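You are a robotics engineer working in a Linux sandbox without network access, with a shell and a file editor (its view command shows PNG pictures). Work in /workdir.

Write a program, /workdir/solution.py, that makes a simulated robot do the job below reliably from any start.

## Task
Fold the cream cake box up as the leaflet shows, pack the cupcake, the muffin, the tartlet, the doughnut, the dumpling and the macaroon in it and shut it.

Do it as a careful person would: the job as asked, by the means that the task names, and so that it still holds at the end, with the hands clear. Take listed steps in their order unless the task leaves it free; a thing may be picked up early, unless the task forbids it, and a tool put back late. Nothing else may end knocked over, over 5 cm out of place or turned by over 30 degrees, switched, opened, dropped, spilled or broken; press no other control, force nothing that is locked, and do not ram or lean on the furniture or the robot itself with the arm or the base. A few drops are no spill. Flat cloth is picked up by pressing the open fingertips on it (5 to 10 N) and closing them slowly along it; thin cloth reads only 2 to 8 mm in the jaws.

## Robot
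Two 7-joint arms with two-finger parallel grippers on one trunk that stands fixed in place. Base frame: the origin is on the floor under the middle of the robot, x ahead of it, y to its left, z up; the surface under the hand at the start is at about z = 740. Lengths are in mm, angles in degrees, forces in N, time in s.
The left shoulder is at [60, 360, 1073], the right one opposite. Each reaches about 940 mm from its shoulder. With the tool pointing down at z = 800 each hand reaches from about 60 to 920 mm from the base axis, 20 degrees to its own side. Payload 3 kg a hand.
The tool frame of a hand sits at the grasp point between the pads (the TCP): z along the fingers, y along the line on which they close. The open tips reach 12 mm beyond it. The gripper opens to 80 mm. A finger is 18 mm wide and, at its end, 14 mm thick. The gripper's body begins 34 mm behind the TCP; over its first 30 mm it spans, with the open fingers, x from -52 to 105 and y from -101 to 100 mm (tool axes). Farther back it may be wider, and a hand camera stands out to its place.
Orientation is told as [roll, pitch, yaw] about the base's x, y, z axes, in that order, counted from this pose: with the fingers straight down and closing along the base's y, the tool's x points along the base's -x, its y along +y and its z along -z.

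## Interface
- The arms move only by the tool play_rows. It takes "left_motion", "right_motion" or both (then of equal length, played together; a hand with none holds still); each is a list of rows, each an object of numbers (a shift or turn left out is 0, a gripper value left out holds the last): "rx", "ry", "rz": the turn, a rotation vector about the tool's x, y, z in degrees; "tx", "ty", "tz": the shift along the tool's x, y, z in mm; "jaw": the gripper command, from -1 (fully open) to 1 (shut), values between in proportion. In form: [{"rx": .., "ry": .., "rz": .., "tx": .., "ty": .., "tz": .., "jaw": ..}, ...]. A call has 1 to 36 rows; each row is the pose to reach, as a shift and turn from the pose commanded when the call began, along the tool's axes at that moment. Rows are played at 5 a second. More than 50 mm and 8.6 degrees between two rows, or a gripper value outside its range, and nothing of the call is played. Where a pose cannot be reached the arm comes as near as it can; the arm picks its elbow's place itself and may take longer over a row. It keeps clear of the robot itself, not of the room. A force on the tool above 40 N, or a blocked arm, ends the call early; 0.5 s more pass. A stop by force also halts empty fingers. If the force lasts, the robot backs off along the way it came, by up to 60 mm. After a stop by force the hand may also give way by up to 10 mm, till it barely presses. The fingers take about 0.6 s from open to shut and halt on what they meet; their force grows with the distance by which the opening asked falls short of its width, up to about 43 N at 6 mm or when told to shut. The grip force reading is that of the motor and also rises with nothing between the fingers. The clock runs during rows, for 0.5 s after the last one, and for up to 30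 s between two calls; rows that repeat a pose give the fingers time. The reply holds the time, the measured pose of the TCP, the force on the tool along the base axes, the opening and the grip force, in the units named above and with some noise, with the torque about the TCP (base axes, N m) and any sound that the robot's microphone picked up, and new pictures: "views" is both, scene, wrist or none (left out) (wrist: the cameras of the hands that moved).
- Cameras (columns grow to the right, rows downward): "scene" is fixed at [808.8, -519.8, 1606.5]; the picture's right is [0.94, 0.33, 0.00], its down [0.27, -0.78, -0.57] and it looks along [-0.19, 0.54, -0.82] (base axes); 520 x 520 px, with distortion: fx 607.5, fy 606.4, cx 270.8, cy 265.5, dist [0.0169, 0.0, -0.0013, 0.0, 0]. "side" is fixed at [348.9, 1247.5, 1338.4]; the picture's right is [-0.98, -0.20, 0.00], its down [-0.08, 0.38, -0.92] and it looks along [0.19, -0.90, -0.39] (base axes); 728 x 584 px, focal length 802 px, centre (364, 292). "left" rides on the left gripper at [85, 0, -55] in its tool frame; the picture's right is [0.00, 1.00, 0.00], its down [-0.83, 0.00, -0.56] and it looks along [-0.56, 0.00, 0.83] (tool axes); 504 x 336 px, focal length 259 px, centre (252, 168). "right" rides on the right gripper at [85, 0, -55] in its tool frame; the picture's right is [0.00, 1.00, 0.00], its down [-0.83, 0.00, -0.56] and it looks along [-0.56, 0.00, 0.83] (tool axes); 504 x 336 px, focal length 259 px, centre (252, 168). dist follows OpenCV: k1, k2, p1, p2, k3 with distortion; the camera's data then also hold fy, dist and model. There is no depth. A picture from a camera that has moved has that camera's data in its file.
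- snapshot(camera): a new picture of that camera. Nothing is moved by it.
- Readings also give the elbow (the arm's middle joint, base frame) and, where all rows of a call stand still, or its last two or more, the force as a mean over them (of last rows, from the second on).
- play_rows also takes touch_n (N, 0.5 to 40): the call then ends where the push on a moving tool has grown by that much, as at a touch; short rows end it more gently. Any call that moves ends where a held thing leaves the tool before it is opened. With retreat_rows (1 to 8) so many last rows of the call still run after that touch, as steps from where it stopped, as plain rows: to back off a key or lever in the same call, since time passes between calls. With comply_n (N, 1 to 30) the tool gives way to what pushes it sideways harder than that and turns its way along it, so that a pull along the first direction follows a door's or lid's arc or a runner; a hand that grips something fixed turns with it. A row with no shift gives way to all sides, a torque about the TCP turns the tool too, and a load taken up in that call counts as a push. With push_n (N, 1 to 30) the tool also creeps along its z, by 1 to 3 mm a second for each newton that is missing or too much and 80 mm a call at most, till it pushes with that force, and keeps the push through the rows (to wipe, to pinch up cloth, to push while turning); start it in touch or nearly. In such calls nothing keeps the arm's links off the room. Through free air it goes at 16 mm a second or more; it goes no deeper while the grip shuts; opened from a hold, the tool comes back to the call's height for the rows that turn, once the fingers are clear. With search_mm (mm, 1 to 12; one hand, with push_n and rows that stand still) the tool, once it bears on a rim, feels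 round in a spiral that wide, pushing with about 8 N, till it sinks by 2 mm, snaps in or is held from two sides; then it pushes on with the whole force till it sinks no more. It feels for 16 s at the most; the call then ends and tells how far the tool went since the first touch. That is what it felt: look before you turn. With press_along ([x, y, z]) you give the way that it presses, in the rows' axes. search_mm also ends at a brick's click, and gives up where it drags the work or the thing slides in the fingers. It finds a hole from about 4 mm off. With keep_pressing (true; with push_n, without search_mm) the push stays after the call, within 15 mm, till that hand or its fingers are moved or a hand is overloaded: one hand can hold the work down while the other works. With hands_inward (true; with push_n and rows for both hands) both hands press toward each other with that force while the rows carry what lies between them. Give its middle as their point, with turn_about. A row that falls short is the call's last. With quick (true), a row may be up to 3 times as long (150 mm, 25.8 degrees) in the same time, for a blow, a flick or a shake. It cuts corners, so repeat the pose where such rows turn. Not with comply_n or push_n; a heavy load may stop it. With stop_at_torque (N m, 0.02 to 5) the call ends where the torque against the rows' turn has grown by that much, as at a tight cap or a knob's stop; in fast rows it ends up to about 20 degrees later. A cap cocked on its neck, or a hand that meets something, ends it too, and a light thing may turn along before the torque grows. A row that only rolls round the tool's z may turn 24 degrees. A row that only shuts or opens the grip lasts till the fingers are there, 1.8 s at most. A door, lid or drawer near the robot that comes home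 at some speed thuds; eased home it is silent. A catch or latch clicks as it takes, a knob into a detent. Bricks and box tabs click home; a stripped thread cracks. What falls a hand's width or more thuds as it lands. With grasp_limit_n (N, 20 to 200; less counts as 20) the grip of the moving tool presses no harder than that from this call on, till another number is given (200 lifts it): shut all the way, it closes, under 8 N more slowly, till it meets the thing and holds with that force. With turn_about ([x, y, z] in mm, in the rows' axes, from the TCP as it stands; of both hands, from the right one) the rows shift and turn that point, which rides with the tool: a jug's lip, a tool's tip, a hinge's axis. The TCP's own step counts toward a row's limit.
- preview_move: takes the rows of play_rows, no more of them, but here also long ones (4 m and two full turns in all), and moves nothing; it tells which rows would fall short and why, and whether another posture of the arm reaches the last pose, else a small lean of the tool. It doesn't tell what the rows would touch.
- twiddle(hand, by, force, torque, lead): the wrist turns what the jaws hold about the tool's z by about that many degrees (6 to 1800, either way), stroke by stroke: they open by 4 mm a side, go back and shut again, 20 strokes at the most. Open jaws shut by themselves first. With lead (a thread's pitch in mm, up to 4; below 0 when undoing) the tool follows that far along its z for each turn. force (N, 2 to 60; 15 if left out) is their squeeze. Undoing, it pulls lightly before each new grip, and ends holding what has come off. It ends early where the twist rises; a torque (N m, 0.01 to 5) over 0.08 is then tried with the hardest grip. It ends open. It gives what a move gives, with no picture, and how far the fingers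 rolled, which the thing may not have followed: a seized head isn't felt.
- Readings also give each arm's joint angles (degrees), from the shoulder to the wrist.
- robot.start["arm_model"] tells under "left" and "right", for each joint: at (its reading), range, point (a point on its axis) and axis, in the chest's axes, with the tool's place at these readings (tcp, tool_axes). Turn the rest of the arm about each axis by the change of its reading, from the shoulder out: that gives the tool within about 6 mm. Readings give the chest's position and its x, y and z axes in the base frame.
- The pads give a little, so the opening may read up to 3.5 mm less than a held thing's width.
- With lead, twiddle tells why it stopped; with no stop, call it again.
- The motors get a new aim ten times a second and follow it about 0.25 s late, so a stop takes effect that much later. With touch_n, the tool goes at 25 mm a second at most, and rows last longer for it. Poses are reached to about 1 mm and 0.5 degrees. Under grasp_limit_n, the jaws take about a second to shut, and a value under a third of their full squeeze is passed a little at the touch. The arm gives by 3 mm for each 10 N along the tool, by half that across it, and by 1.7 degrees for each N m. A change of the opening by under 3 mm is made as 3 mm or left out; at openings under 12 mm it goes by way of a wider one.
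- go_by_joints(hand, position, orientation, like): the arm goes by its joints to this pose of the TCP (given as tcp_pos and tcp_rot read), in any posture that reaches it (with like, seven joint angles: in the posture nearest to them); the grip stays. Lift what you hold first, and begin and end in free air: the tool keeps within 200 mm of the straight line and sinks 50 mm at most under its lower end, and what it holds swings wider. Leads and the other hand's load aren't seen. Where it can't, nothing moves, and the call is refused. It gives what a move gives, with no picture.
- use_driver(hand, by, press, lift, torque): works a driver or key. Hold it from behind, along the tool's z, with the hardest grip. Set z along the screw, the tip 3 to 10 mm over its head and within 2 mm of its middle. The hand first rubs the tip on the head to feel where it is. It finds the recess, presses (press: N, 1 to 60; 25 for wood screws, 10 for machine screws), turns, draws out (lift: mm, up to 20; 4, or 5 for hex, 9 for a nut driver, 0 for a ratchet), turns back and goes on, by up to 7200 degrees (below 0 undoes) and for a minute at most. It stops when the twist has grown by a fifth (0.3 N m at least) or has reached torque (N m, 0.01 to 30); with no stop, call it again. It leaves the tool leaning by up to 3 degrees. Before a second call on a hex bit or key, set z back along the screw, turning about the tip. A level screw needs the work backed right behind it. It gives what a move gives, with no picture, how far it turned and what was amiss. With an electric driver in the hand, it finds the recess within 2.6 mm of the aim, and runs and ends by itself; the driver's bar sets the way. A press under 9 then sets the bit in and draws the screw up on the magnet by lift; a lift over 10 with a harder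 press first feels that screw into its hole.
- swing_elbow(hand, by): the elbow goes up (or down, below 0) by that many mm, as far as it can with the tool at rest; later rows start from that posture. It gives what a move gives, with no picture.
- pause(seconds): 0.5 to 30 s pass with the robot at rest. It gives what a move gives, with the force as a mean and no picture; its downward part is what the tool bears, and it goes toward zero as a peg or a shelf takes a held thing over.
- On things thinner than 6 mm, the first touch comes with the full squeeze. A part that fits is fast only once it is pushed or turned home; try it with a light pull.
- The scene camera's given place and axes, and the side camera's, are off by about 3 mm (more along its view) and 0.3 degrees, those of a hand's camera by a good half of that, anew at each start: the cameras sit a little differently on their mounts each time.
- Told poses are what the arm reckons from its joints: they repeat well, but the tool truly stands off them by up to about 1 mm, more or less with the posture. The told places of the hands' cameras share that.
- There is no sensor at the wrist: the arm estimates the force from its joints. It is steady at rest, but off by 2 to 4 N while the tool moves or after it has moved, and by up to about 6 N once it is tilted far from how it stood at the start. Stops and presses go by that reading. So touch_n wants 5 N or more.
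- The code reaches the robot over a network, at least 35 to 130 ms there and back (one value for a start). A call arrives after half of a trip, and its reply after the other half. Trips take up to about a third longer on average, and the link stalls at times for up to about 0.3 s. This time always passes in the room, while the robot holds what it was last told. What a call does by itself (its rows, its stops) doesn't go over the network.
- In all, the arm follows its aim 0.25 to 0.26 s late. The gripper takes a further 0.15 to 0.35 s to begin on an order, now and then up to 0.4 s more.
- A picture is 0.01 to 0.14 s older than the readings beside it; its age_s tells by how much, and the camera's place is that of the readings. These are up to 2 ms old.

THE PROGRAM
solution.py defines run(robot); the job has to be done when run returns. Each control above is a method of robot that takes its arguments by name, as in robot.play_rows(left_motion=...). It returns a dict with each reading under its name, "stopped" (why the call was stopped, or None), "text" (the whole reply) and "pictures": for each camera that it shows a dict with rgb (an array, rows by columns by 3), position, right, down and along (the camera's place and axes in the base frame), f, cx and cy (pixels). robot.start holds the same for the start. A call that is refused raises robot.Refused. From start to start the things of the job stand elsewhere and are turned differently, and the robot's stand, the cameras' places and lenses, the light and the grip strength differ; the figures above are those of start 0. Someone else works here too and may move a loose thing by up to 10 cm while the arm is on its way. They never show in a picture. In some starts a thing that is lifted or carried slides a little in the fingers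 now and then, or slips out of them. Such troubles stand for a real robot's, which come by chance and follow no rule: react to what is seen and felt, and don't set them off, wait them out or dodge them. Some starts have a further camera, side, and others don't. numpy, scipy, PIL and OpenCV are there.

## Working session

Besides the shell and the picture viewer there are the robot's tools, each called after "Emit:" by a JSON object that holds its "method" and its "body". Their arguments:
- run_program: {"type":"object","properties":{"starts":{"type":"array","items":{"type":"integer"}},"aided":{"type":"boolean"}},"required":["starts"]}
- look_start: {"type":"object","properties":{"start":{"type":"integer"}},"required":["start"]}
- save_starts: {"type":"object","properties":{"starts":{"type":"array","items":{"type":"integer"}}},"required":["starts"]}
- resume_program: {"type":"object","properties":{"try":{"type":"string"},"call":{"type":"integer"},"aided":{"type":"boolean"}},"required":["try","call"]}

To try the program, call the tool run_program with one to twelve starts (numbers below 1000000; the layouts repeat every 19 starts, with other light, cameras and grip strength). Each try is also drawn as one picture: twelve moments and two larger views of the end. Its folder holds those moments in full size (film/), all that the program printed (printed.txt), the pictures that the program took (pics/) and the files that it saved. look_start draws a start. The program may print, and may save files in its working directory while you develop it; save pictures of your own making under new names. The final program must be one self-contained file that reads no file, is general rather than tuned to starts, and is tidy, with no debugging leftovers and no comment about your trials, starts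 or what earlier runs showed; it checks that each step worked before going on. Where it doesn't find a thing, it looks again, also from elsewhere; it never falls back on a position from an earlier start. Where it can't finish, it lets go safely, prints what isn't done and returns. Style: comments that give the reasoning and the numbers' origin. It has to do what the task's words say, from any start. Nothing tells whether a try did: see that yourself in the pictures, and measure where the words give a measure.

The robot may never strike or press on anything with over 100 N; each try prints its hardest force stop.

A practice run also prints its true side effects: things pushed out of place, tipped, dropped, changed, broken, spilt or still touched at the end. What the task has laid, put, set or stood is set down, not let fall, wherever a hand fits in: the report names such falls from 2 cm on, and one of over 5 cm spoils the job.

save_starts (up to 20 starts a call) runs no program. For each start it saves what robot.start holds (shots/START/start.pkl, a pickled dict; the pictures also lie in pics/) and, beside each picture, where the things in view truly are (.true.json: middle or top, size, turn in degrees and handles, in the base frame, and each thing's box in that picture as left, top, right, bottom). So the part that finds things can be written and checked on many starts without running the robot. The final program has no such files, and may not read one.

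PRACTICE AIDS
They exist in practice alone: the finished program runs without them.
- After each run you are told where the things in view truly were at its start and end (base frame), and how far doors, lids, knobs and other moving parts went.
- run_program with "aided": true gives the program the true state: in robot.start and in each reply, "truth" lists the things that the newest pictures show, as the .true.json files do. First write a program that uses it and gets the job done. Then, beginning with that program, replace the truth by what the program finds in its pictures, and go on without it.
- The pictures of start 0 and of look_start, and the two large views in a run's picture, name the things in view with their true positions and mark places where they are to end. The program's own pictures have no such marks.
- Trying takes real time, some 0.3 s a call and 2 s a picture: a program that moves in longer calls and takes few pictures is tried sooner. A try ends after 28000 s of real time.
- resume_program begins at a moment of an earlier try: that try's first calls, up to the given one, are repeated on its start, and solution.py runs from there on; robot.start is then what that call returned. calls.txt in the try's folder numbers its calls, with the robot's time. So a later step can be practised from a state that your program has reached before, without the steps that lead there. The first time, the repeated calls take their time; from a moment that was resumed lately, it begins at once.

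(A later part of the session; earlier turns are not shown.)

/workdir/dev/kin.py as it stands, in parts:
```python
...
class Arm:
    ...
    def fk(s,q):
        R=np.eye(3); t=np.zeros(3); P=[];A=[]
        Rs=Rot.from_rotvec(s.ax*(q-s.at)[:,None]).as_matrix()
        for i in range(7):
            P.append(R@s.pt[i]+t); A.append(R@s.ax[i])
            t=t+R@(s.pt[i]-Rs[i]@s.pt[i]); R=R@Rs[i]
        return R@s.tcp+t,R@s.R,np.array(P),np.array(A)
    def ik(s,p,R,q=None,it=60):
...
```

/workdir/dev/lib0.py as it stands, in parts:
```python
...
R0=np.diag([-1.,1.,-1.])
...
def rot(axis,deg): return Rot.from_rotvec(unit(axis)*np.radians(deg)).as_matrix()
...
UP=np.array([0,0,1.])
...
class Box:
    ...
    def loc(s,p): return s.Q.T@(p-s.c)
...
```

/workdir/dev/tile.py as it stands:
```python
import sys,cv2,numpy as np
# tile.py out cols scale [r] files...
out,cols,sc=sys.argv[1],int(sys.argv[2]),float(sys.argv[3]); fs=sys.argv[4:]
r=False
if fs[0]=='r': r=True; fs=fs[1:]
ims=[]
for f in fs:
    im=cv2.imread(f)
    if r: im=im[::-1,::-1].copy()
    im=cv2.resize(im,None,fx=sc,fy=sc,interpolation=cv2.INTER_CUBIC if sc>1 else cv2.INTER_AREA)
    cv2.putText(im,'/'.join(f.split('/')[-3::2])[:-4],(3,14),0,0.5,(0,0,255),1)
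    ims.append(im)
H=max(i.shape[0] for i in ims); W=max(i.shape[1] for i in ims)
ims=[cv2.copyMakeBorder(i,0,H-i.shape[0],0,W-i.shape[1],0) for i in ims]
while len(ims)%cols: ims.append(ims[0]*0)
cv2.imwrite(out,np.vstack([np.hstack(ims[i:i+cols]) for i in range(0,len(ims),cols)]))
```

```bash
cd /workdir && cat > dev/t.py <<'EOF'
exec(open('dev/kin.py').read()); exec(open('dev/lib0.py').read())
st=pickle.load(open('shots/4/start.pkl','rb'))
A={h:Arm(st,h) for h in('left','right')}
def line(h,q):
    t,R,P,Ax=A[h].fk(q); K=[P[3],P[5],P[6],t]
    return [np.linspace(a,b,25) for a,b in zip(K,K[1:])]
for ql,G,n,why,sh in pickle.load(open('dev/prev.pkl','rb')):
    if why and 'other arm' not in why: continue
    a=line('left',ql); b=line('right',G[-1])
    D=np.array([[np.linalg.norm(x[:,None]-y,axis=2).min() for y in b] for x in a])
    print(n,sh,np.round(D).astype(int).tolist())
EOF
python dev/t.py
```

```text
20 9.0 [[219, 142, 142], [223, 139, 139], [300, 177, 161]]
37 None [[205, 183, 188], [205, 134, 105], [240, 126, 43]]
21 11.0 [[190, 132, 132], [191, 127, 127], [268, 163, 154]]
33 6.0 [[210, 178, 180], [209, 122, 118], [238, 112, 58]]
37 None [[290, 206, 206], [276, 149, 117], [255, 126, 35]]
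37 None [[199, 181, 189], [196, 119, 110], [222, 106, 34]]
37 None [[247, 190, 190], [231, 112, 107], [229, 93, 34]]
36 6.0 [[211, 168, 169], [208, 105, 101], [229, 93, 35]]
26 4.0 [[206, 133, 133], [206, 118, 118], [267, 140, 115]]
27 5.0 [[201, 147, 147], [201, 117, 117], [246, 123, 107]]
37 None [[222, 172, 172], [214, 106, 105], [221, 86, 41]]
35 4.0 [[199, 176, 182], [196, 111, 110], [221, 94, 44]]
34 6.0 [[213, 179, 181], [208, 112, 112], [225, 91, 53]]
37 None [[191, 190, 222], [186, 145, 119], [210, 117, 34]]
37 None [[211, 191, 197], [191, 122, 111], [197, 103, 34]]
33 6.0 [[181, 166, 179], [175, 94, 90], [199, 93, 58]]
33 8.0 [[192, 176, 187], [189, 115, 83], [216, 115, 55]]
24 7.0 [[194, 183, 197], [192, 132, 127], [220, 132, 126]]
28 7.0 [[193, 180, 193], [182, 100, 100], [195, 100, 97]]
26 5.0 [[201, 169, 169], [231, 149, 149], [283, 155, 114]]
22 8.0 [[171, 159, 171], [197, 163, 163], [261, 176, 146]]
37 None [[146, 146, 204], [138, 107, 104], [167, 93, 43]]
30 4.0 [[253, 193, 193], [242, 129, 126], [250, 123, 83]]
37 None [[179, 174, 182], [192, 121, 113], [225, 105, 36]]
33 8.0 [[210, 182, 185], [205, 112, 109], [225, 106, 59]]
36 8.0 [[175, 162, 177], [168, 87, 81], [190, 81, 35]]
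31 7.0 [[234, 175, 175], [233, 129, 128], [254, 121, 74]]
22 6.0 [[251, 193, 193], [253, 168, 168], [290, 172, 147]]
27 10.0 [[232, 199, 200], [227, 135, 134], [245, 131, 107]]
37 None [[169, 168, 208], [157, 105, 102], [174, 93, 43]]
37 None [[180, 162, 174], [179, 113, 100], [216, 107, 38]]
36 9.0 [[188, 167, 175], [186, 105, 100], [214, 94, 35]]
37 None [[172, 157, 170], [173, 135, 96], [238, 129, 39]]
37 None [[259, 202, 202], [248, 136, 110], [249, 123, 37]]
37 None [[191, 166, 172], [190, 113, 102], [226, 106, 37]]
37 None [[162, 148, 164], [162, 111, 104], [216, 103, 35]]
36 3.0 [[79, 74, 131], [80, 74, 85], [181, 112, 40]]
33 5.0 [[186, 175, 189], [183, 113, 110], [210, 105, 59]]
31 3.0 [[174, 142, 146], [176, 113, 113], [243, 117, 75]]
37 None [[189, 175, 188], [185, 110, 110], [208, 85, 38]]
37 None [[155, 154, 194], [155, 138, 110], [206, 121, 38]]
24 6.0 [[197, 129, 129], [200, 120, 120], [270, 150, 131]]
37 None [[195, 183, 196], [193, 126, 118], [219, 104, 36]]
37 None [[207, 195, 207], [199, 124, 120], [212, 94, 41]]
34 9.0 [[202, 157, 158], [202, 121, 110], [251, 124, 59]]
```

```bash
cd /workdir && python dev/tile.py dev/a.png 2 1 runs/028_start4/film/0[69]* && ls runs/028_start4/film
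```

```text
00_0s.png
01_0s.png
02_0s.png
03_0s.png
04_0s.png
05_7s.png
06_7s.png
07_12s.png
08_12s.png
09_12s.png
10_14s.png
11_14s.png
```

View /workdir/dev/a.png

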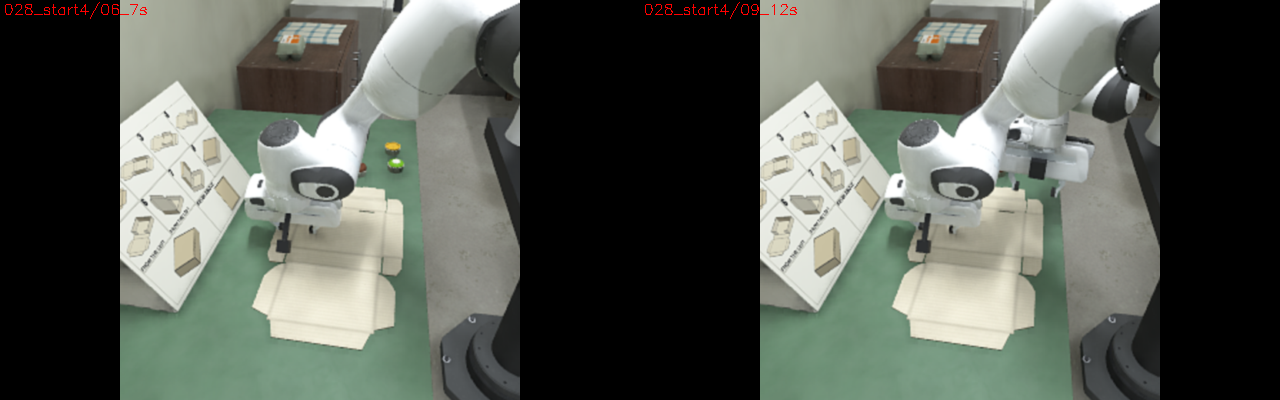

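```bash
cd /workdir
cat > dev/t.py <<'EOF'
exec(open('dev/kin.py').read()); exec(open('dev/lib0.py').read())
import json,glob
for n in range(19):
    T={}
    for f in glob.glob(f'shots/{n}/pics/*.true.json'):
        for t in json.load(open(f))['things']: T[t['name']]=t
    b=T['cream cake box']; l=T.get('leaflet')
    if n==0: print(list(T),l)
    Q=rot(UP,b['yaw']); loc=lambda p:np.round(Q.T@(np.array(p)-b['centre']))[:2].astype(int).tolist()
    print(n,b['centre'][:2],b['yaw'],l and (loc(l['centre']),l['yaw']-b['yaw']),[loc(T[k]['centre']) for k in('cupcake','muffin','tartlet','doughnut','dumpling','macaroon') if loc(T[k]['centre'])[1]>-240])
st=pickle.load(open('shots/4/start.pkl','rb')); A=Arm(st,'right')
for lean in(0,10,20,30,40,50):
    q=None;o=[]
    for r in range(600,1000,10):
        q,e=A.ik(np.array([60+r,-360,755.]),rot([0,1,0],-lean)@R0,q)
        if np.degrees(q[3])<45 or e>1e-3: break
    print(lean,r-10,np.round(np.degrees(q)))
EOF
python dev/t.py
```

```text
['cream cake box', 'cupcake', 'cream cake box inside', 'muffin', 'tartlet', 'doughnut', 'dumpling', 'macaroon', 'cream cake box left side', 'cream cake box back wall', 'cream cake box left back ear', 'cream cake box front wall', 'cream cake box left front ear', 'cream cake box lid', 'cream cake box left lid wing', 'cream cake box wall top'] None
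0 [572.0, 117.0] 1.0 None [[35, -214], [158, -196]]
1 [552.0, 118.0] -9.0 None []
2 [508.0, 101.0] 3.0 None [[-105, -184], [198, -133], [50, -239], [210, -43]]
3 [700.0, 170.0] -16.0 None []
4 [584.0, 150.0] 0.0 None [[-19, -233], [64, -233]]
5 [465.0, 131.0] -8.0 ([292, 105], -86.0) [[-79, -232], [170, -172]]
6 [501.0, 270.0] -22.0 None [[148, -211], [255, -155]]
7 [522.0, 244.0] 43.0 None [[-65, -231], [-206, -52], [-224, -180], [-149, -220]]
8 [662.0, 133.0] -3.0 None [[-133, -202], [-228, -177]]
9 [585.0, 302.0] 24.0 None [[-220, -168], [-100, -216]]
10 [636.0, 63.0] -12.0 None [[-96, -239], [231, -214]]
11 [644.0, 217.0] -1.0 None [[94, -237]]
12 [446.0, 203.0] 10.0 ([324, 47], -98.0) [[60, -238], [-56, -238], [159, -210]]
13 [542.0, 266.0] 20.0 None [[-131, -187]]
14 [567.0, 172.0] 3.0 None [[-130, -188]]
15 [577.0, 132.0] -4.0 ([279, -2], -89.0) [[-90, -226]]
16 [598.0, 219.0] -15.0 None []
17 [511.0, 198.0] -24.0 ([376, 96], -62.0) [[22, -219], [189, -158], [318, -179]]
18 [466.0, 209.0] -11.0 None [[213, -170], [124, -208]]
0 780 [-1. 74.  1. 45. -2. 61.  0.]
10 820 [-1. 83.  2. 31. -3. 56.  1.]
20 840 [-2. 80.  5. 42. -6. 39.  2.]
30 860 [ -4.  83.   8.  41. -13.  27.   5.]
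40 590 [ -5.  44.   6. 129.   7. -31.  -8.]
50 590 [ 31.  18. -38. 152. -32. -26.  30.]
```

```bash
cd /workdir && ls && cat dev/kin.py && cat dev/lib0.py
```

```text
dev
pics
runs
shots
solution.py
start0
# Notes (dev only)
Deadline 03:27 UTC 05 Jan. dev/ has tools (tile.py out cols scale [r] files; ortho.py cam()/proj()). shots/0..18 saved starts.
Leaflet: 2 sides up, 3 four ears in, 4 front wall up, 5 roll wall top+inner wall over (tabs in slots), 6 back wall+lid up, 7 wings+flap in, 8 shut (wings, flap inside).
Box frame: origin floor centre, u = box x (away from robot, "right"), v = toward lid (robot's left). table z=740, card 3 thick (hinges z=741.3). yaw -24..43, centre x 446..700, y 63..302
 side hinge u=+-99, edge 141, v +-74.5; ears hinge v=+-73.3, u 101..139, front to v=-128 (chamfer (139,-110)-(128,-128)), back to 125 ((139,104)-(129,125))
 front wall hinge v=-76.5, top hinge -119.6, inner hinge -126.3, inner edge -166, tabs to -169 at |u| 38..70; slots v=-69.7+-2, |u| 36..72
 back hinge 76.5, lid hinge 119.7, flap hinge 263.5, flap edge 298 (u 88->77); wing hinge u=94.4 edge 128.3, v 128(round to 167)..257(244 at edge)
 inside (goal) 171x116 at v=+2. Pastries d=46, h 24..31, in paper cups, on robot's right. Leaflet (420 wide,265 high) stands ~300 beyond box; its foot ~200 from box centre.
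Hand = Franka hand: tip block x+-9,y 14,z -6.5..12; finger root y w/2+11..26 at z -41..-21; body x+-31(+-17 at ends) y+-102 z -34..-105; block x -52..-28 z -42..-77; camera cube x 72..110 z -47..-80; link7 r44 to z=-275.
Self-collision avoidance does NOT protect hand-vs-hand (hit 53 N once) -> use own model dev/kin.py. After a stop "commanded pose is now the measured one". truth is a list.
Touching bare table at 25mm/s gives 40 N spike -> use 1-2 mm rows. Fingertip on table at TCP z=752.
Top view (dev/top.py): leaflet can be 45 mm from right side; pastries 10 mm from front tabs or beside right side (start 2); table edge 0-120 mm from left side.
When a row falls short (self-collision margin ~42 mm in my sphere model) commanded pose becomes the reached one.
Exp: closed finger x-face pushing edge 8N + lift => slips (only 3 deg). Blank creeps under one-point hold.
Right arm reach (vertical tool) ~800 from its shoulder (60,-360): often can't reach far/back part of box -> prefer ONE-hand methods.
import numpy as np,pickle
from scipy.spatial.transform import Rotation as Rot
class Arm:
    def __init__(s,start,h):
        m=start['arm_model'][h]; s.at=np.radians(m['at']); s.rng=np.radians(m['range'])
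        C=np.array(start['chest axes']).T; c=np.array(start['chest position'])
        s.pt=np.array(m['point'])@C.T+c; s.ax=np.array(m['axis'])@C.T; s.ax/=np.linalg.norm(s.ax,axis=1)[:,None]
        s.tcp=C@m['tcp']+c; s.R=C@np.array(m['tool_axes']).T
    def fk(s,q):
        R=np.eye(3); t=np.zeros(3); P=[];A=[]
        Rs=Rot.from_rotvec(s.ax*(q-s.at)[:,None]).as_matrix()
        for i in range(7):
            P.append(R@s.pt[i]+t); A.append(R@s.ax[i])
            t=t+R@(s.pt[i]-Rs[i]@s.pt[i]); R=R@Rs[i]
        return R@s.tcp+t,R@s.R,np.array(P),np.array(A)
    def ik(s,p,R,q=None,it=60):
        q=(s.at if q is None else q).copy()
        for _ in range(it):
            t,S,P,A=s.fk(q); e=np.r_[(p-t)/300,Rot.from_matrix(R@S.T).as_rotvec()]
            n=np.linalg.norm(e)
            if n<2e-4: break
            J=np.vstack([np.cross(A,t-P).T/300,A.T])
            e=e*min(1,0.25/n)
            lo=s.rng[:,0]+0.03; hi=s.rng[:,1]-0.03
            w=np.ones(7)
            for k in range(2):
                Jw=J*w; d=w*(Jw.T@np.linalg.solve(Jw@Jw.T+1e-3*np.eye(6),e))
                bad=((q+d<lo)|(q+d>hi))
                if not bad.any(): break
                w[bad]=0.01
            q=np.clip(q+d,lo,hi)
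        return q,n
    def spheres(s,q,w=0):
        t,R,P,A=s.fk(q); H=hand_spheres(w); out=[np.c_[H[:,:3]@R.T+t,H[:,3]]]
        W=P[5]; E=P[3]; a=t-207*R[:,2]
        L=[np.r_[W+A[5]*k,55] for k in(-35,0,35)]+[np.r_[(W+a)/2,52]]+[np.r_[W+(E-W)*k,62] for k in np.linspace(0.15,1,8)]
        return np.vstack(out+[np.array(L)])
def hand_spheres(w=0):
    L=[]
    for sg in(-1,1):
        L+=[(0,sg*(w/2+7),3,12),(0,sg*(w/2+13),-12,12),(0,sg*(w/2+18),-27,13)]
    for y in np.linspace(-82,82,9):
        r=21+9*(1-(y/82)**2)
        for z in(-34-r+3,-72,-108+r): L.append((0,y,z,r))
    L+=[(-36,0,-60,24),(90,0,-62,22),(65,0,-75,10),(45,0,-86,10),(-25,60,-128,26),(0,-70,-112,14),(0,-90,-105,12)]
    L+=[(0,0,z,46) for z in np.linspace(-130,-240,5)]
    return np.array(L,float)
def gap(A,B):
    d=np.linalg.norm(A[:,None,:3]-B[None,:,:3],axis=2)-A[:,3][:,None]-B[:,3][None]
    i,j=np.unravel_index(d.argmin(),d.shape); return d[i,j],i,j
def hand_boxes(w):
    h=w/2
    B=[(-31,31,-45,45,-105,-34),(-26,26,-80,80,-105,-34),(-20,20,-102,102,-110,-34),(-52,-28,-22,22,-77,-42),(72,110,-16,16,-80,-47),(30,75,-7,7,-95,-65),(-44,44,-44,44,-180,-105),(-45,0,40,80,-150,-105),(-12,12,-84,-44,-126,-105)]
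    for a,b,z0,z1 in((h,h+14,-7,12),(h+5,h+22,-21,-7),(h+11,h+26,-41,-21)): B+=[(-9,9,a,b,z0,z1),(-9,9,-b,-a,z0,z1)]
    B=np.array(B,float).reshape(-1,3,2); return B.mean(2),(B[...,1]-B[...,0])/2
def hand_points(w):
    out=[]
    for c,r in zip(*hand_boxes(w)):
        g=np.stack(np.meshgrid(*[np.linspace(-1,1,int(k/6)+2) for k in r]),-1).reshape(-1,3)
        out.append(c+g[(abs(g)==1).sum(1)>=2]*r)
    return np.vstack(out)
def hand_dist(p,R,w,pts):
    c,r=hand_boxes(w); d=abs(((pts-p)@R)[:,None]-c)-r
    d=np.linalg.norm(np.maximum(d,0),axis=2)+np.minimum(d.max(2),0)
    i,j=np.unravel_index(d.argmin(),d.shape); return d[i,j],j
def hands_gap(a,b):
    x=hand_dist(*a,hand_points(b[2])@b[1].T+b[0]); y=hand_dist(*b,hand_points(a[2])@a[1].T+a[0]); return min(x[0],y[0]),x[1],y[1]
import numpy as np, cv2, pickle
np.set_printoptions(suppress=True,linewidth=200)
from scipy.spatial.transform import Rotation as Rot, Slerp
R0=np.diag([-1.,1.,-1.])
def rpy2R(r): return Rot.from_euler('xyz',r,degrees=True).as_matrix()@R0
def R2rpy(R): return Rot.from_matrix(R@R0).as_euler('xyz',degrees=True)
def unit(v):
    v=np.array(v,float); return v/np.linalg.norm(v)
def rot(axis,deg): return Rot.from_rotvec(unit(axis)*np.radians(deg)).as_matrix()
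class Bot:
    def __init__(s,robot):
        s.verbose=True; s.loc=lambda p:p; s.r=robot; s.last=robot.start; s.cmd={}
        for h in('left','right'): s.cmd[h]=s.meas(h)
        s.arm={h:Arm(MODEL if 'arm_model' not in robot.start else robot.start,h) for h in s.cmd}
    def check(s,P):
        q={h:np.radians(s.last[h+'_joint angles']) for h in s.cmd}; w={h:s.last[h+'_grip_width'] for h in q}; worst=(999,); wa=999
        for i in range(len(next(iter(P.values())))):
            for h in P:
                q[h],e=s.arm[h].ik(*P[h][i][:2],q[h],15)
                if e>0.01: print('  IK?',h,i,e)
                if P[h][i][2] is not None: w[h]=40*(1-P[h][i][2])
            worst=min(worst,hands_gap(*[s.arm[h].fk(q[h])[:2]+(w[h],) for h in q])+(i,)); wa=min(wa,gap(*[s.arm[h].spheres(q[h])[40:] for h in q])[0])
        if worst[0]<15 or wa<10: print('  GAP',np.round(worst,0),'arms',round(wa))
        if worst[0]<0 and not hasattr(s.r,'fake'): raise SystemExit
    def meas(s,h): return np.array(s.last[h+'_tcp_pos'],float),rpy2R(s.last[h+'_tcp_rot'])
    def path(s,h,way,step=40,astep=8):
        p,R=s.cmd[h]; out=[]
        for w in way:
            q,S=np.array(w[0],float),w[1]; jaw=w[2] if len(w)>2 else None
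            rv=Rot.from_matrix(R.T@S).as_rotvec()
            n=max(1,int(np.ceil(max(np.linalg.norm(q-p)/step,np.degrees(np.linalg.norm(rv))/astep))))
            for i in range(1,n+1):
                out.append((p+(q-p)*i/n,R@Rot.from_rotvec(rv*i/n).as_matrix(),jaw))
            p,R=q,S
        return out
    def rows(s,h,poses):
        p,R=s.cmd[h]; rows=[]
        for q,S,jaw in poses:
            t=R.T@(q-p); r=np.degrees(Rot.from_matrix(R.T@S).as_rotvec())
            d=dict(tx=t[0],ty=t[1],tz=t[2],rx=r[0],ry=r[1],rz=r[2])
            if jaw is not None: d['jaw']=jaw
            rows.append({k:float(v) for k,v in d.items()})
        return rows
    def go(s,left=None,right=None,step=40,astep=8,**kw):
        P={h:s.path(h,w,step,astep) for h,w in(('left',left),('right',right)) if w}
        n=max(len(v) for v in P.values())
        for h in P: P[h]+= [P[h][-1]]*(n-len(P[h]))
        views=kw.pop('views',None); s.check(P)
        for i in range(0,n,36):
            a={h+'_motion':s.rows(h,P[h][i:i+36]) for h in P}
            if views and i+36>=n: a['views']=views
            s.last=s.r.play_rows(**a,**kw)
            for h in P:
                s.cmd[h]=P[h][i:i+36][-1][:2]
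            ex=[l for l in s.last['text'].split('\n') if not l.startswith(('time_s','left_','right_','chest','stops so','left joints','right joints'))]
            if ex: print('  TXT',ex)
            for h in P:
                if np.linalg.norm(s.meas(h)[0]-s.cmd[h][0])>9 and np.linalg.norm(s.last[h+'_wrist_force'])<6: print('  SHORT',h,np.round(s.meas(h)[0]-s.cmd[h][0],1)); s.cmd[h]=s.meas(h)
            if s.last['stopped']:
                print('STOP',s.last['stopped'][:110])
                for h in P: s.cmd[h]=s.meas(h)
                break
        for h in P:
            p,R=s.meas(h)
            if s.verbose: print(h[0],s.last['time_s'],np.round(s.loc(p),1),'e',np.round(p-s.cmd[h][0],1),round(np.degrees(Rot.from_matrix(R.T@s.cmd[h][1]).magnitude()),1),'F',s.last[h+'_wrist_force'],'w',s.last[h+'_grip_width'])
        return s.last
CAMP=np.array([85.,0,-55]); CAMZ=unit([-0.561,0,0.828])
def look_pose(cam,target,down):
    """tool pose so that the hand camera sits at cam, looks at target, picture's down ~ down"""
    z=unit(np.array(target,float)-cam); d=np.array(down,float); d=unit(d-z*(d@z)); r=np.cross(d,z)
    C=np.array([[0,1,0],[-CAMZ[2],0,CAMZ[0]],CAMZ]).T
    R=np.column_stack([r,d,z])@C.T
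    return np.array(cam)-R@CAMP,R
def frame(z,x):
    z=unit(z); x=np.array(x,float); x=unit(x-z*(x@z)); return np.column_stack([x,np.cross(z,x),z])
def ang(r):
    T={t['name'][15:]:t for t in r['truth'] if t['name'].startswith('cream')} if isinstance(r.get('truth'),list) else {t['name'][15:]:t for t in r['truth']['things'] if t['name'].startswith('cream')}
    print('   ANG',{k:v['now'] for k,v in T.items() if 'now' in v and abs(v['now'])>0.5},'box',[T['']['centre'],T['']['yaw'],T['']['tilt']] if '' in T else None,'seen',len(T))
    return T
def J(w): return float(np.clip(1-w/40,-1,1))
UP=np.array([0,0,1.])
def cs(a): return np.cos(np.radians(a)),np.sin(np.radians(a))
class Box:
    def __init__(s,r,z=740.6): s.z=z; s.upd(r)
    def upd(s,r):
        T=ang(r); s.T=T; s.c=np.r_[T['']['centre'][:2],s.z]; s.Q=rot([0,0,1],T['']['yaw']); return T
    def P(s,u,v,z): return s.c+s.Q@[u,v,z]
    def loc(s,p): return s.Q.T@(p-s.c)
    def pose(s,cr,r,z,t,a=0,b=0,w=None,pitch=0):
        """cr=(u,v,ou,ov,side). tool point (a outward,b along z) at radial r, height z; roll t"""
        o=s.Q@[cr[2],cr[3],0]; c,n=cs(t); e=o*c+UP*n; zt=o*n-UP*c
        y=e*cr[4]; R=np.column_stack([np.cross(y,zt),y,zt])
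        R=R@rot([0,1,0],pitch)
        p=s.P(cr[0],cr[1],z)+o*r-e*a-R[:,2]*b+R[:,0]*8.75*np.sign(pitch)
        return (p,R) if w is None else (p,R,J(w))
```

```bash
cd /workdir && cat dev/exp.py dev/e6.py dev/e7.py dev/mk.sh dev/dry.py dev/ortho.py dev/tile.py; ls runs | tail -5; ls start0/pics
```

```text
class Exp:
    def __init__(s,robot):
        s.r=robot; s.b=Bot(robot); s.X=Box(robot.snapshot(camera='scene')); s.b.loc=s.X.loc
    def look(s,c='left'): return s.X.upd(s.r.snapshot(camera=c))
    def go(s,h,way,v=False,**k): s.b.verbose=v; return s.b.go(**{h:way},**k)
    def ori(s,yaw,lean=0,to=0): return s.X.Q@rot([-cs(to)[1],cs(to)[0],0],lean)@rot(UP,yaw)@R0
    def up(s,h,z=110):
        p,R=s.b.cmd[h]; s.go(h,[(np.r_[p[:2],max(p[2],s.X.z+z)],R)])
    def hold(s,h,u,v,R,w=60,dz=10):
        low=min((R@[x,y,12])[2] for x in(-8.75,8.75) for y in(-w/2-14,w/2+14))
        P=lambda z:(s.X.P(u,v,z-low),R,J(w))
        s.up(h,80); s.go(h,[P(70),P(6),P(6)],step=30); s.go(h,[P(3-dz)],True,step=2)
    def side(s,h,cr,name,pitch=0,L=42,W=70):
        X=s.X
        def pad(r,z,t=None,w=W):
            if t is None: t=min(18,np.degrees(np.arcsin((z-2.5)/(W+14 if z>2.5 else W))))
            return X.pose(cr,r,z,t,w/2 if w else -14,12,w,pitch)
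        def G(*way,**k): return s.go(h,[pad(*w) for w in way],**k)
        def arc(a,ov,dz): c,n=cs(a); return L*c-ov,max(L*n-dz,-1.5)
        s.up(h,80); G((L+6,70,-2))
        cp=0.4*unit((X.P(cr[0],cr[1],0)-s.b.arm[h].pt[0])*[1,1,0])@X.Q@[cr[2],cr[3],0]
        for k in range(3):
            G((L+6,6,-2),(L+6,6,-2),step=25)
            G((L+4,-1,-2.3),(L,-1,-2.3),(L-7,-1-6*cp,-2.3),step=1.5,v=True)
            way=[pad(*arc(a,o,0.5)) for a,o in ((6,9),(14,11),(24,11),(34,10),(42,8))]
            s.go(h,[(p-UP*6*cp,R) for p,R,j in way],True); s.look(h)
            G((L-2,22),(L+8,16),step=6); T=s.look(h)
            if T[name]['now']>12: break
        else: raise SystemExit
        G((L+8,35,0),*[(L+8,35,0,0)]*3,(L+6,1,0,0),step=15)
        def face(a): c,n=cs(a); return (L-10)*c+1.5*n,1.3+(L-10)*n-1.5*c
        G(*[arc(a,o,11)+(0,0) for a,o in ((17,5),(30,5),(40,4),(50,3),(60,2),(70,1),(80,1),(90,1))],*[face(a)+(0,0) for a in (100,110,120,130,140)],step=8,v=True); s.look(h)
        s.r.pause(seconds=5)
        G(*[face(a)+(0,0) for a in (120,100)],(20,35,0,0),step=12); s.look(h)
def run(robot):
    E=Exp(robot)
    E.hold('left',95,25,E.ori(-90,15,90))
    E.side('right',(-99,-25,-1,0,1),'left side',-10)
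    E.up('left')
    E.hold('right',-78,-28,E.ori(0,20,180))
    E.side('left',(99,28,1,0,1),'right side',-5)
import re,time
def run(robot):
    b=Bot(robot); rng=np.random.default_rng(0); out=[]
    c=np.array([540,60,850.])
    for RL in (rot([1,0,0],-35)@rot(UP,-90)@R0, rot([0,1,0],20)@R0, rot([1,0,0],-35)@rot(UP,80)@R0):
        b.go(left=[(c,RL)]); b.go(right=[(np.array([420,-220,850.]),rot(UP,45)@R0)])
        for k in range(16):
            to=rng.uniform(200,290); R=rot([-cs(to)[1],cs(to)[0],0],rng.uniform(0,40))@rot(UP,rng.uniform(-60,200))@R0
            a=rng.uniform(170,310); d=np.r_[cs(a),0]; e=c+[0,0,rng.uniform(-30,30)]
            P=[(e+np.array([-100,-330,0]),rot(UP,45)@R0,None),(e+np.array([-100,-330,0]),R,None),(e+d*340,R,None)]+[(e+d*x,R,None) for x in np.arange(290,30,-8)]
            t=time.time(); r=robot.preview_move(right_motion=b.rows('right',P))
            out.append((dict(b.last,pictures=None),P,r['text']))
            if k==0: print(time.time()-t,r.keys(),r['text'][:600])
    pickle.dump(out,open('prev.pkl','wb'))
cat dev/kin.py dev/lib0.py dev/exp.py dev/$1.py > solution.py
import sys,json,pickle,numpy as np
exec(open('dev/kin.py').read()); exec(open('dev/lib0.py').read())
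class Fake:
    fake=True
    def __init__(s,n):
        s.start=pickle.load(open(f'shots/{n}/start.pkl','rb')); s.r=dict(s.start)
        s.r['truth']=json.load(open(f'shots/{n}/pics/000_scene.true.json'))['things']; s.r['text']=''; s.r['stopped']=None
        s.arm={h:Arm(s.start,h) for h in('left','right')}
    def snapshot(s,**k): return s.r
    def pause(s,**k): return s.r
    def play_rows(s,**k):
        for h in s.arm:
            if h+'_motion' not in k: continue
            p=np.array(s.r[h+'_tcp_pos']); R=rpy2R(s.r[h+'_tcp_rot']); q=np.radians(s.r[h+'_joint angles'])
            for w in k[h+'_motion']:
                P=p+R@[w['tx'],w['ty'],w['tz']]; S=R@Rot.from_rotvec([w['rx'],w['ry'],w['rz']],degrees=True).as_matrix()
                q,e=s.arm[h].ik(P,S,q)
                if 'jaw' in w: s.r[h+'_grip_width']=40*(1-w['jaw'])
            s.r[h+'_tcp_pos']=P; s.r[h+'_tcp_rot']=R2rpy(S); s.r[h+'_joint angles']=np.degrees(q)
        return s.r
G={}; exec(open('solution.py').read(),G)
import builtins
G['print']=lambda *a,**k: builtins.print(*a) if a and str(a[0]).startswith(('  GAP','  IK','#')) else None
G['run'](Fake(int(sys.argv[1])))
import json,cv2,numpy as np,sys
def cam(f):
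    c=json.load(open(f+'.json')); c={k:np.array(v) if isinstance(v,list) else v for k,v in c.items()}
    c['rgb']=cv2.imread(f+'.png')[:,:,::-1]; return c
def proj(c,P):
    d=P-c['position']; z=d@c['along']; x=d@c['right']/z; y=d@c['down']/z
    if 'dist' in c:
        k1,k2,p1,p2,k3=c['dist']; r2=x*x+y*y; g=1+k1*r2+k2*r2**2+k3*r2**3
        x,y=x*g+2*p1*x*y+p2*(r2+2*x*x),y*g+p1*(r2+2*y*y)+2*p2*x*y
    return np.stack([c['cx']+c['f']*x,c['cy']+c.get('fy',c['f'])*y],-1)
if __name__=='__main__':
    S=4
    v,u=np.meshgrid(np.arange(-185*S,315*S)/S,np.arange(-155*S,155*S)/S)
    a=np.radians(-8.0)
    P=np.stack([465+u*np.cos(a)-v*np.sin(a),131+u*np.sin(a)+v*np.cos(a),u*0+743],-1)
    best=np.full(u.shape,1e9); out=np.zeros(u.shape+(3,),np.uint8)
    for n in (16,17,18,19):
        c=cam(f'runs/002_start5/pics/{n:03d}_left'); q=proj(c,P).astype(np.float32)-0.5
        im=cv2.remap(c['rgb'],q[...,0],q[...,1],cv2.INTER_CUBIC)
        d=np.abs(q[...,0]-252)
        bad=(q[...,1]<0)|(q[...,1]>335)|(d>251)|((q[...,1]>228)&(d>90))
        d=np.where(bad,1e8,d); m=d<best; out[m]=im[m]; best[m]=d[m]
    out=out[:,:,::-1].copy()
    for x in range(-180,315,20):
        cv2.line(out,((x+185)*S,0),((x+185)*S,2000),(255,0,0),1); cv2.putText(out,str(x),((x+185)*S+2,12),0,0.45,(255,255,255),1)
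    for x in range(-140,155,20):
        cv2.line(out,(0,(x+155)*S),(2000,(x+155)*S),(255,0,0),1); cv2.putText(out,str(x),(2,(x+155)*S-2),0,0.45,(255,255,255),1)
    cv2.imwrite('dev/a.png',out)
import sys,cv2,numpy as np
# tile.py out cols scale [r] files...
out,cols,sc=sys.argv[1],int(sys.argv[2]),float(sys.argv[3]); fs=sys.argv[4:]
r=False
if fs[0]=='r': r=True; fs=fs[1:]
ims=[]
for f in fs:
    im=cv2.imread(f)
    if r: im=im[::-1,::-1].copy()
    im=cv2.resize(im,None,fx=sc,fy=sc,interpolation=cv2.INTER_CUBIC if sc>1 else cv2.INTER_AREA)
    cv2.putText(im,'/'.join(f.split('/')[-3::2])[:-4],(3,14),0,0.5,(0,0,255),1)
    ims.append(im)
H=max(i.shape[0] for i in ims); W=max(i.shape[1] for i in ims)
ims=[cv2.copyMakeBorder(i,0,H-i.shape[0],0,W-i.shape[1],0) for i in ims]
while len(ims)%cols: ims.append(ims[0]*0)
cv2.imwrite(out,np.vstack([np.hstack(ims[i:i+cols]) for i in range(0,len(ims),cols)]))
025_start4
026_start4
027_start4
028_start4
029_start4
000_left.json
000_left.png
000_right.json
000_right.png
000_scene.json
000_scene.png
000_side.json
000_side.png
```

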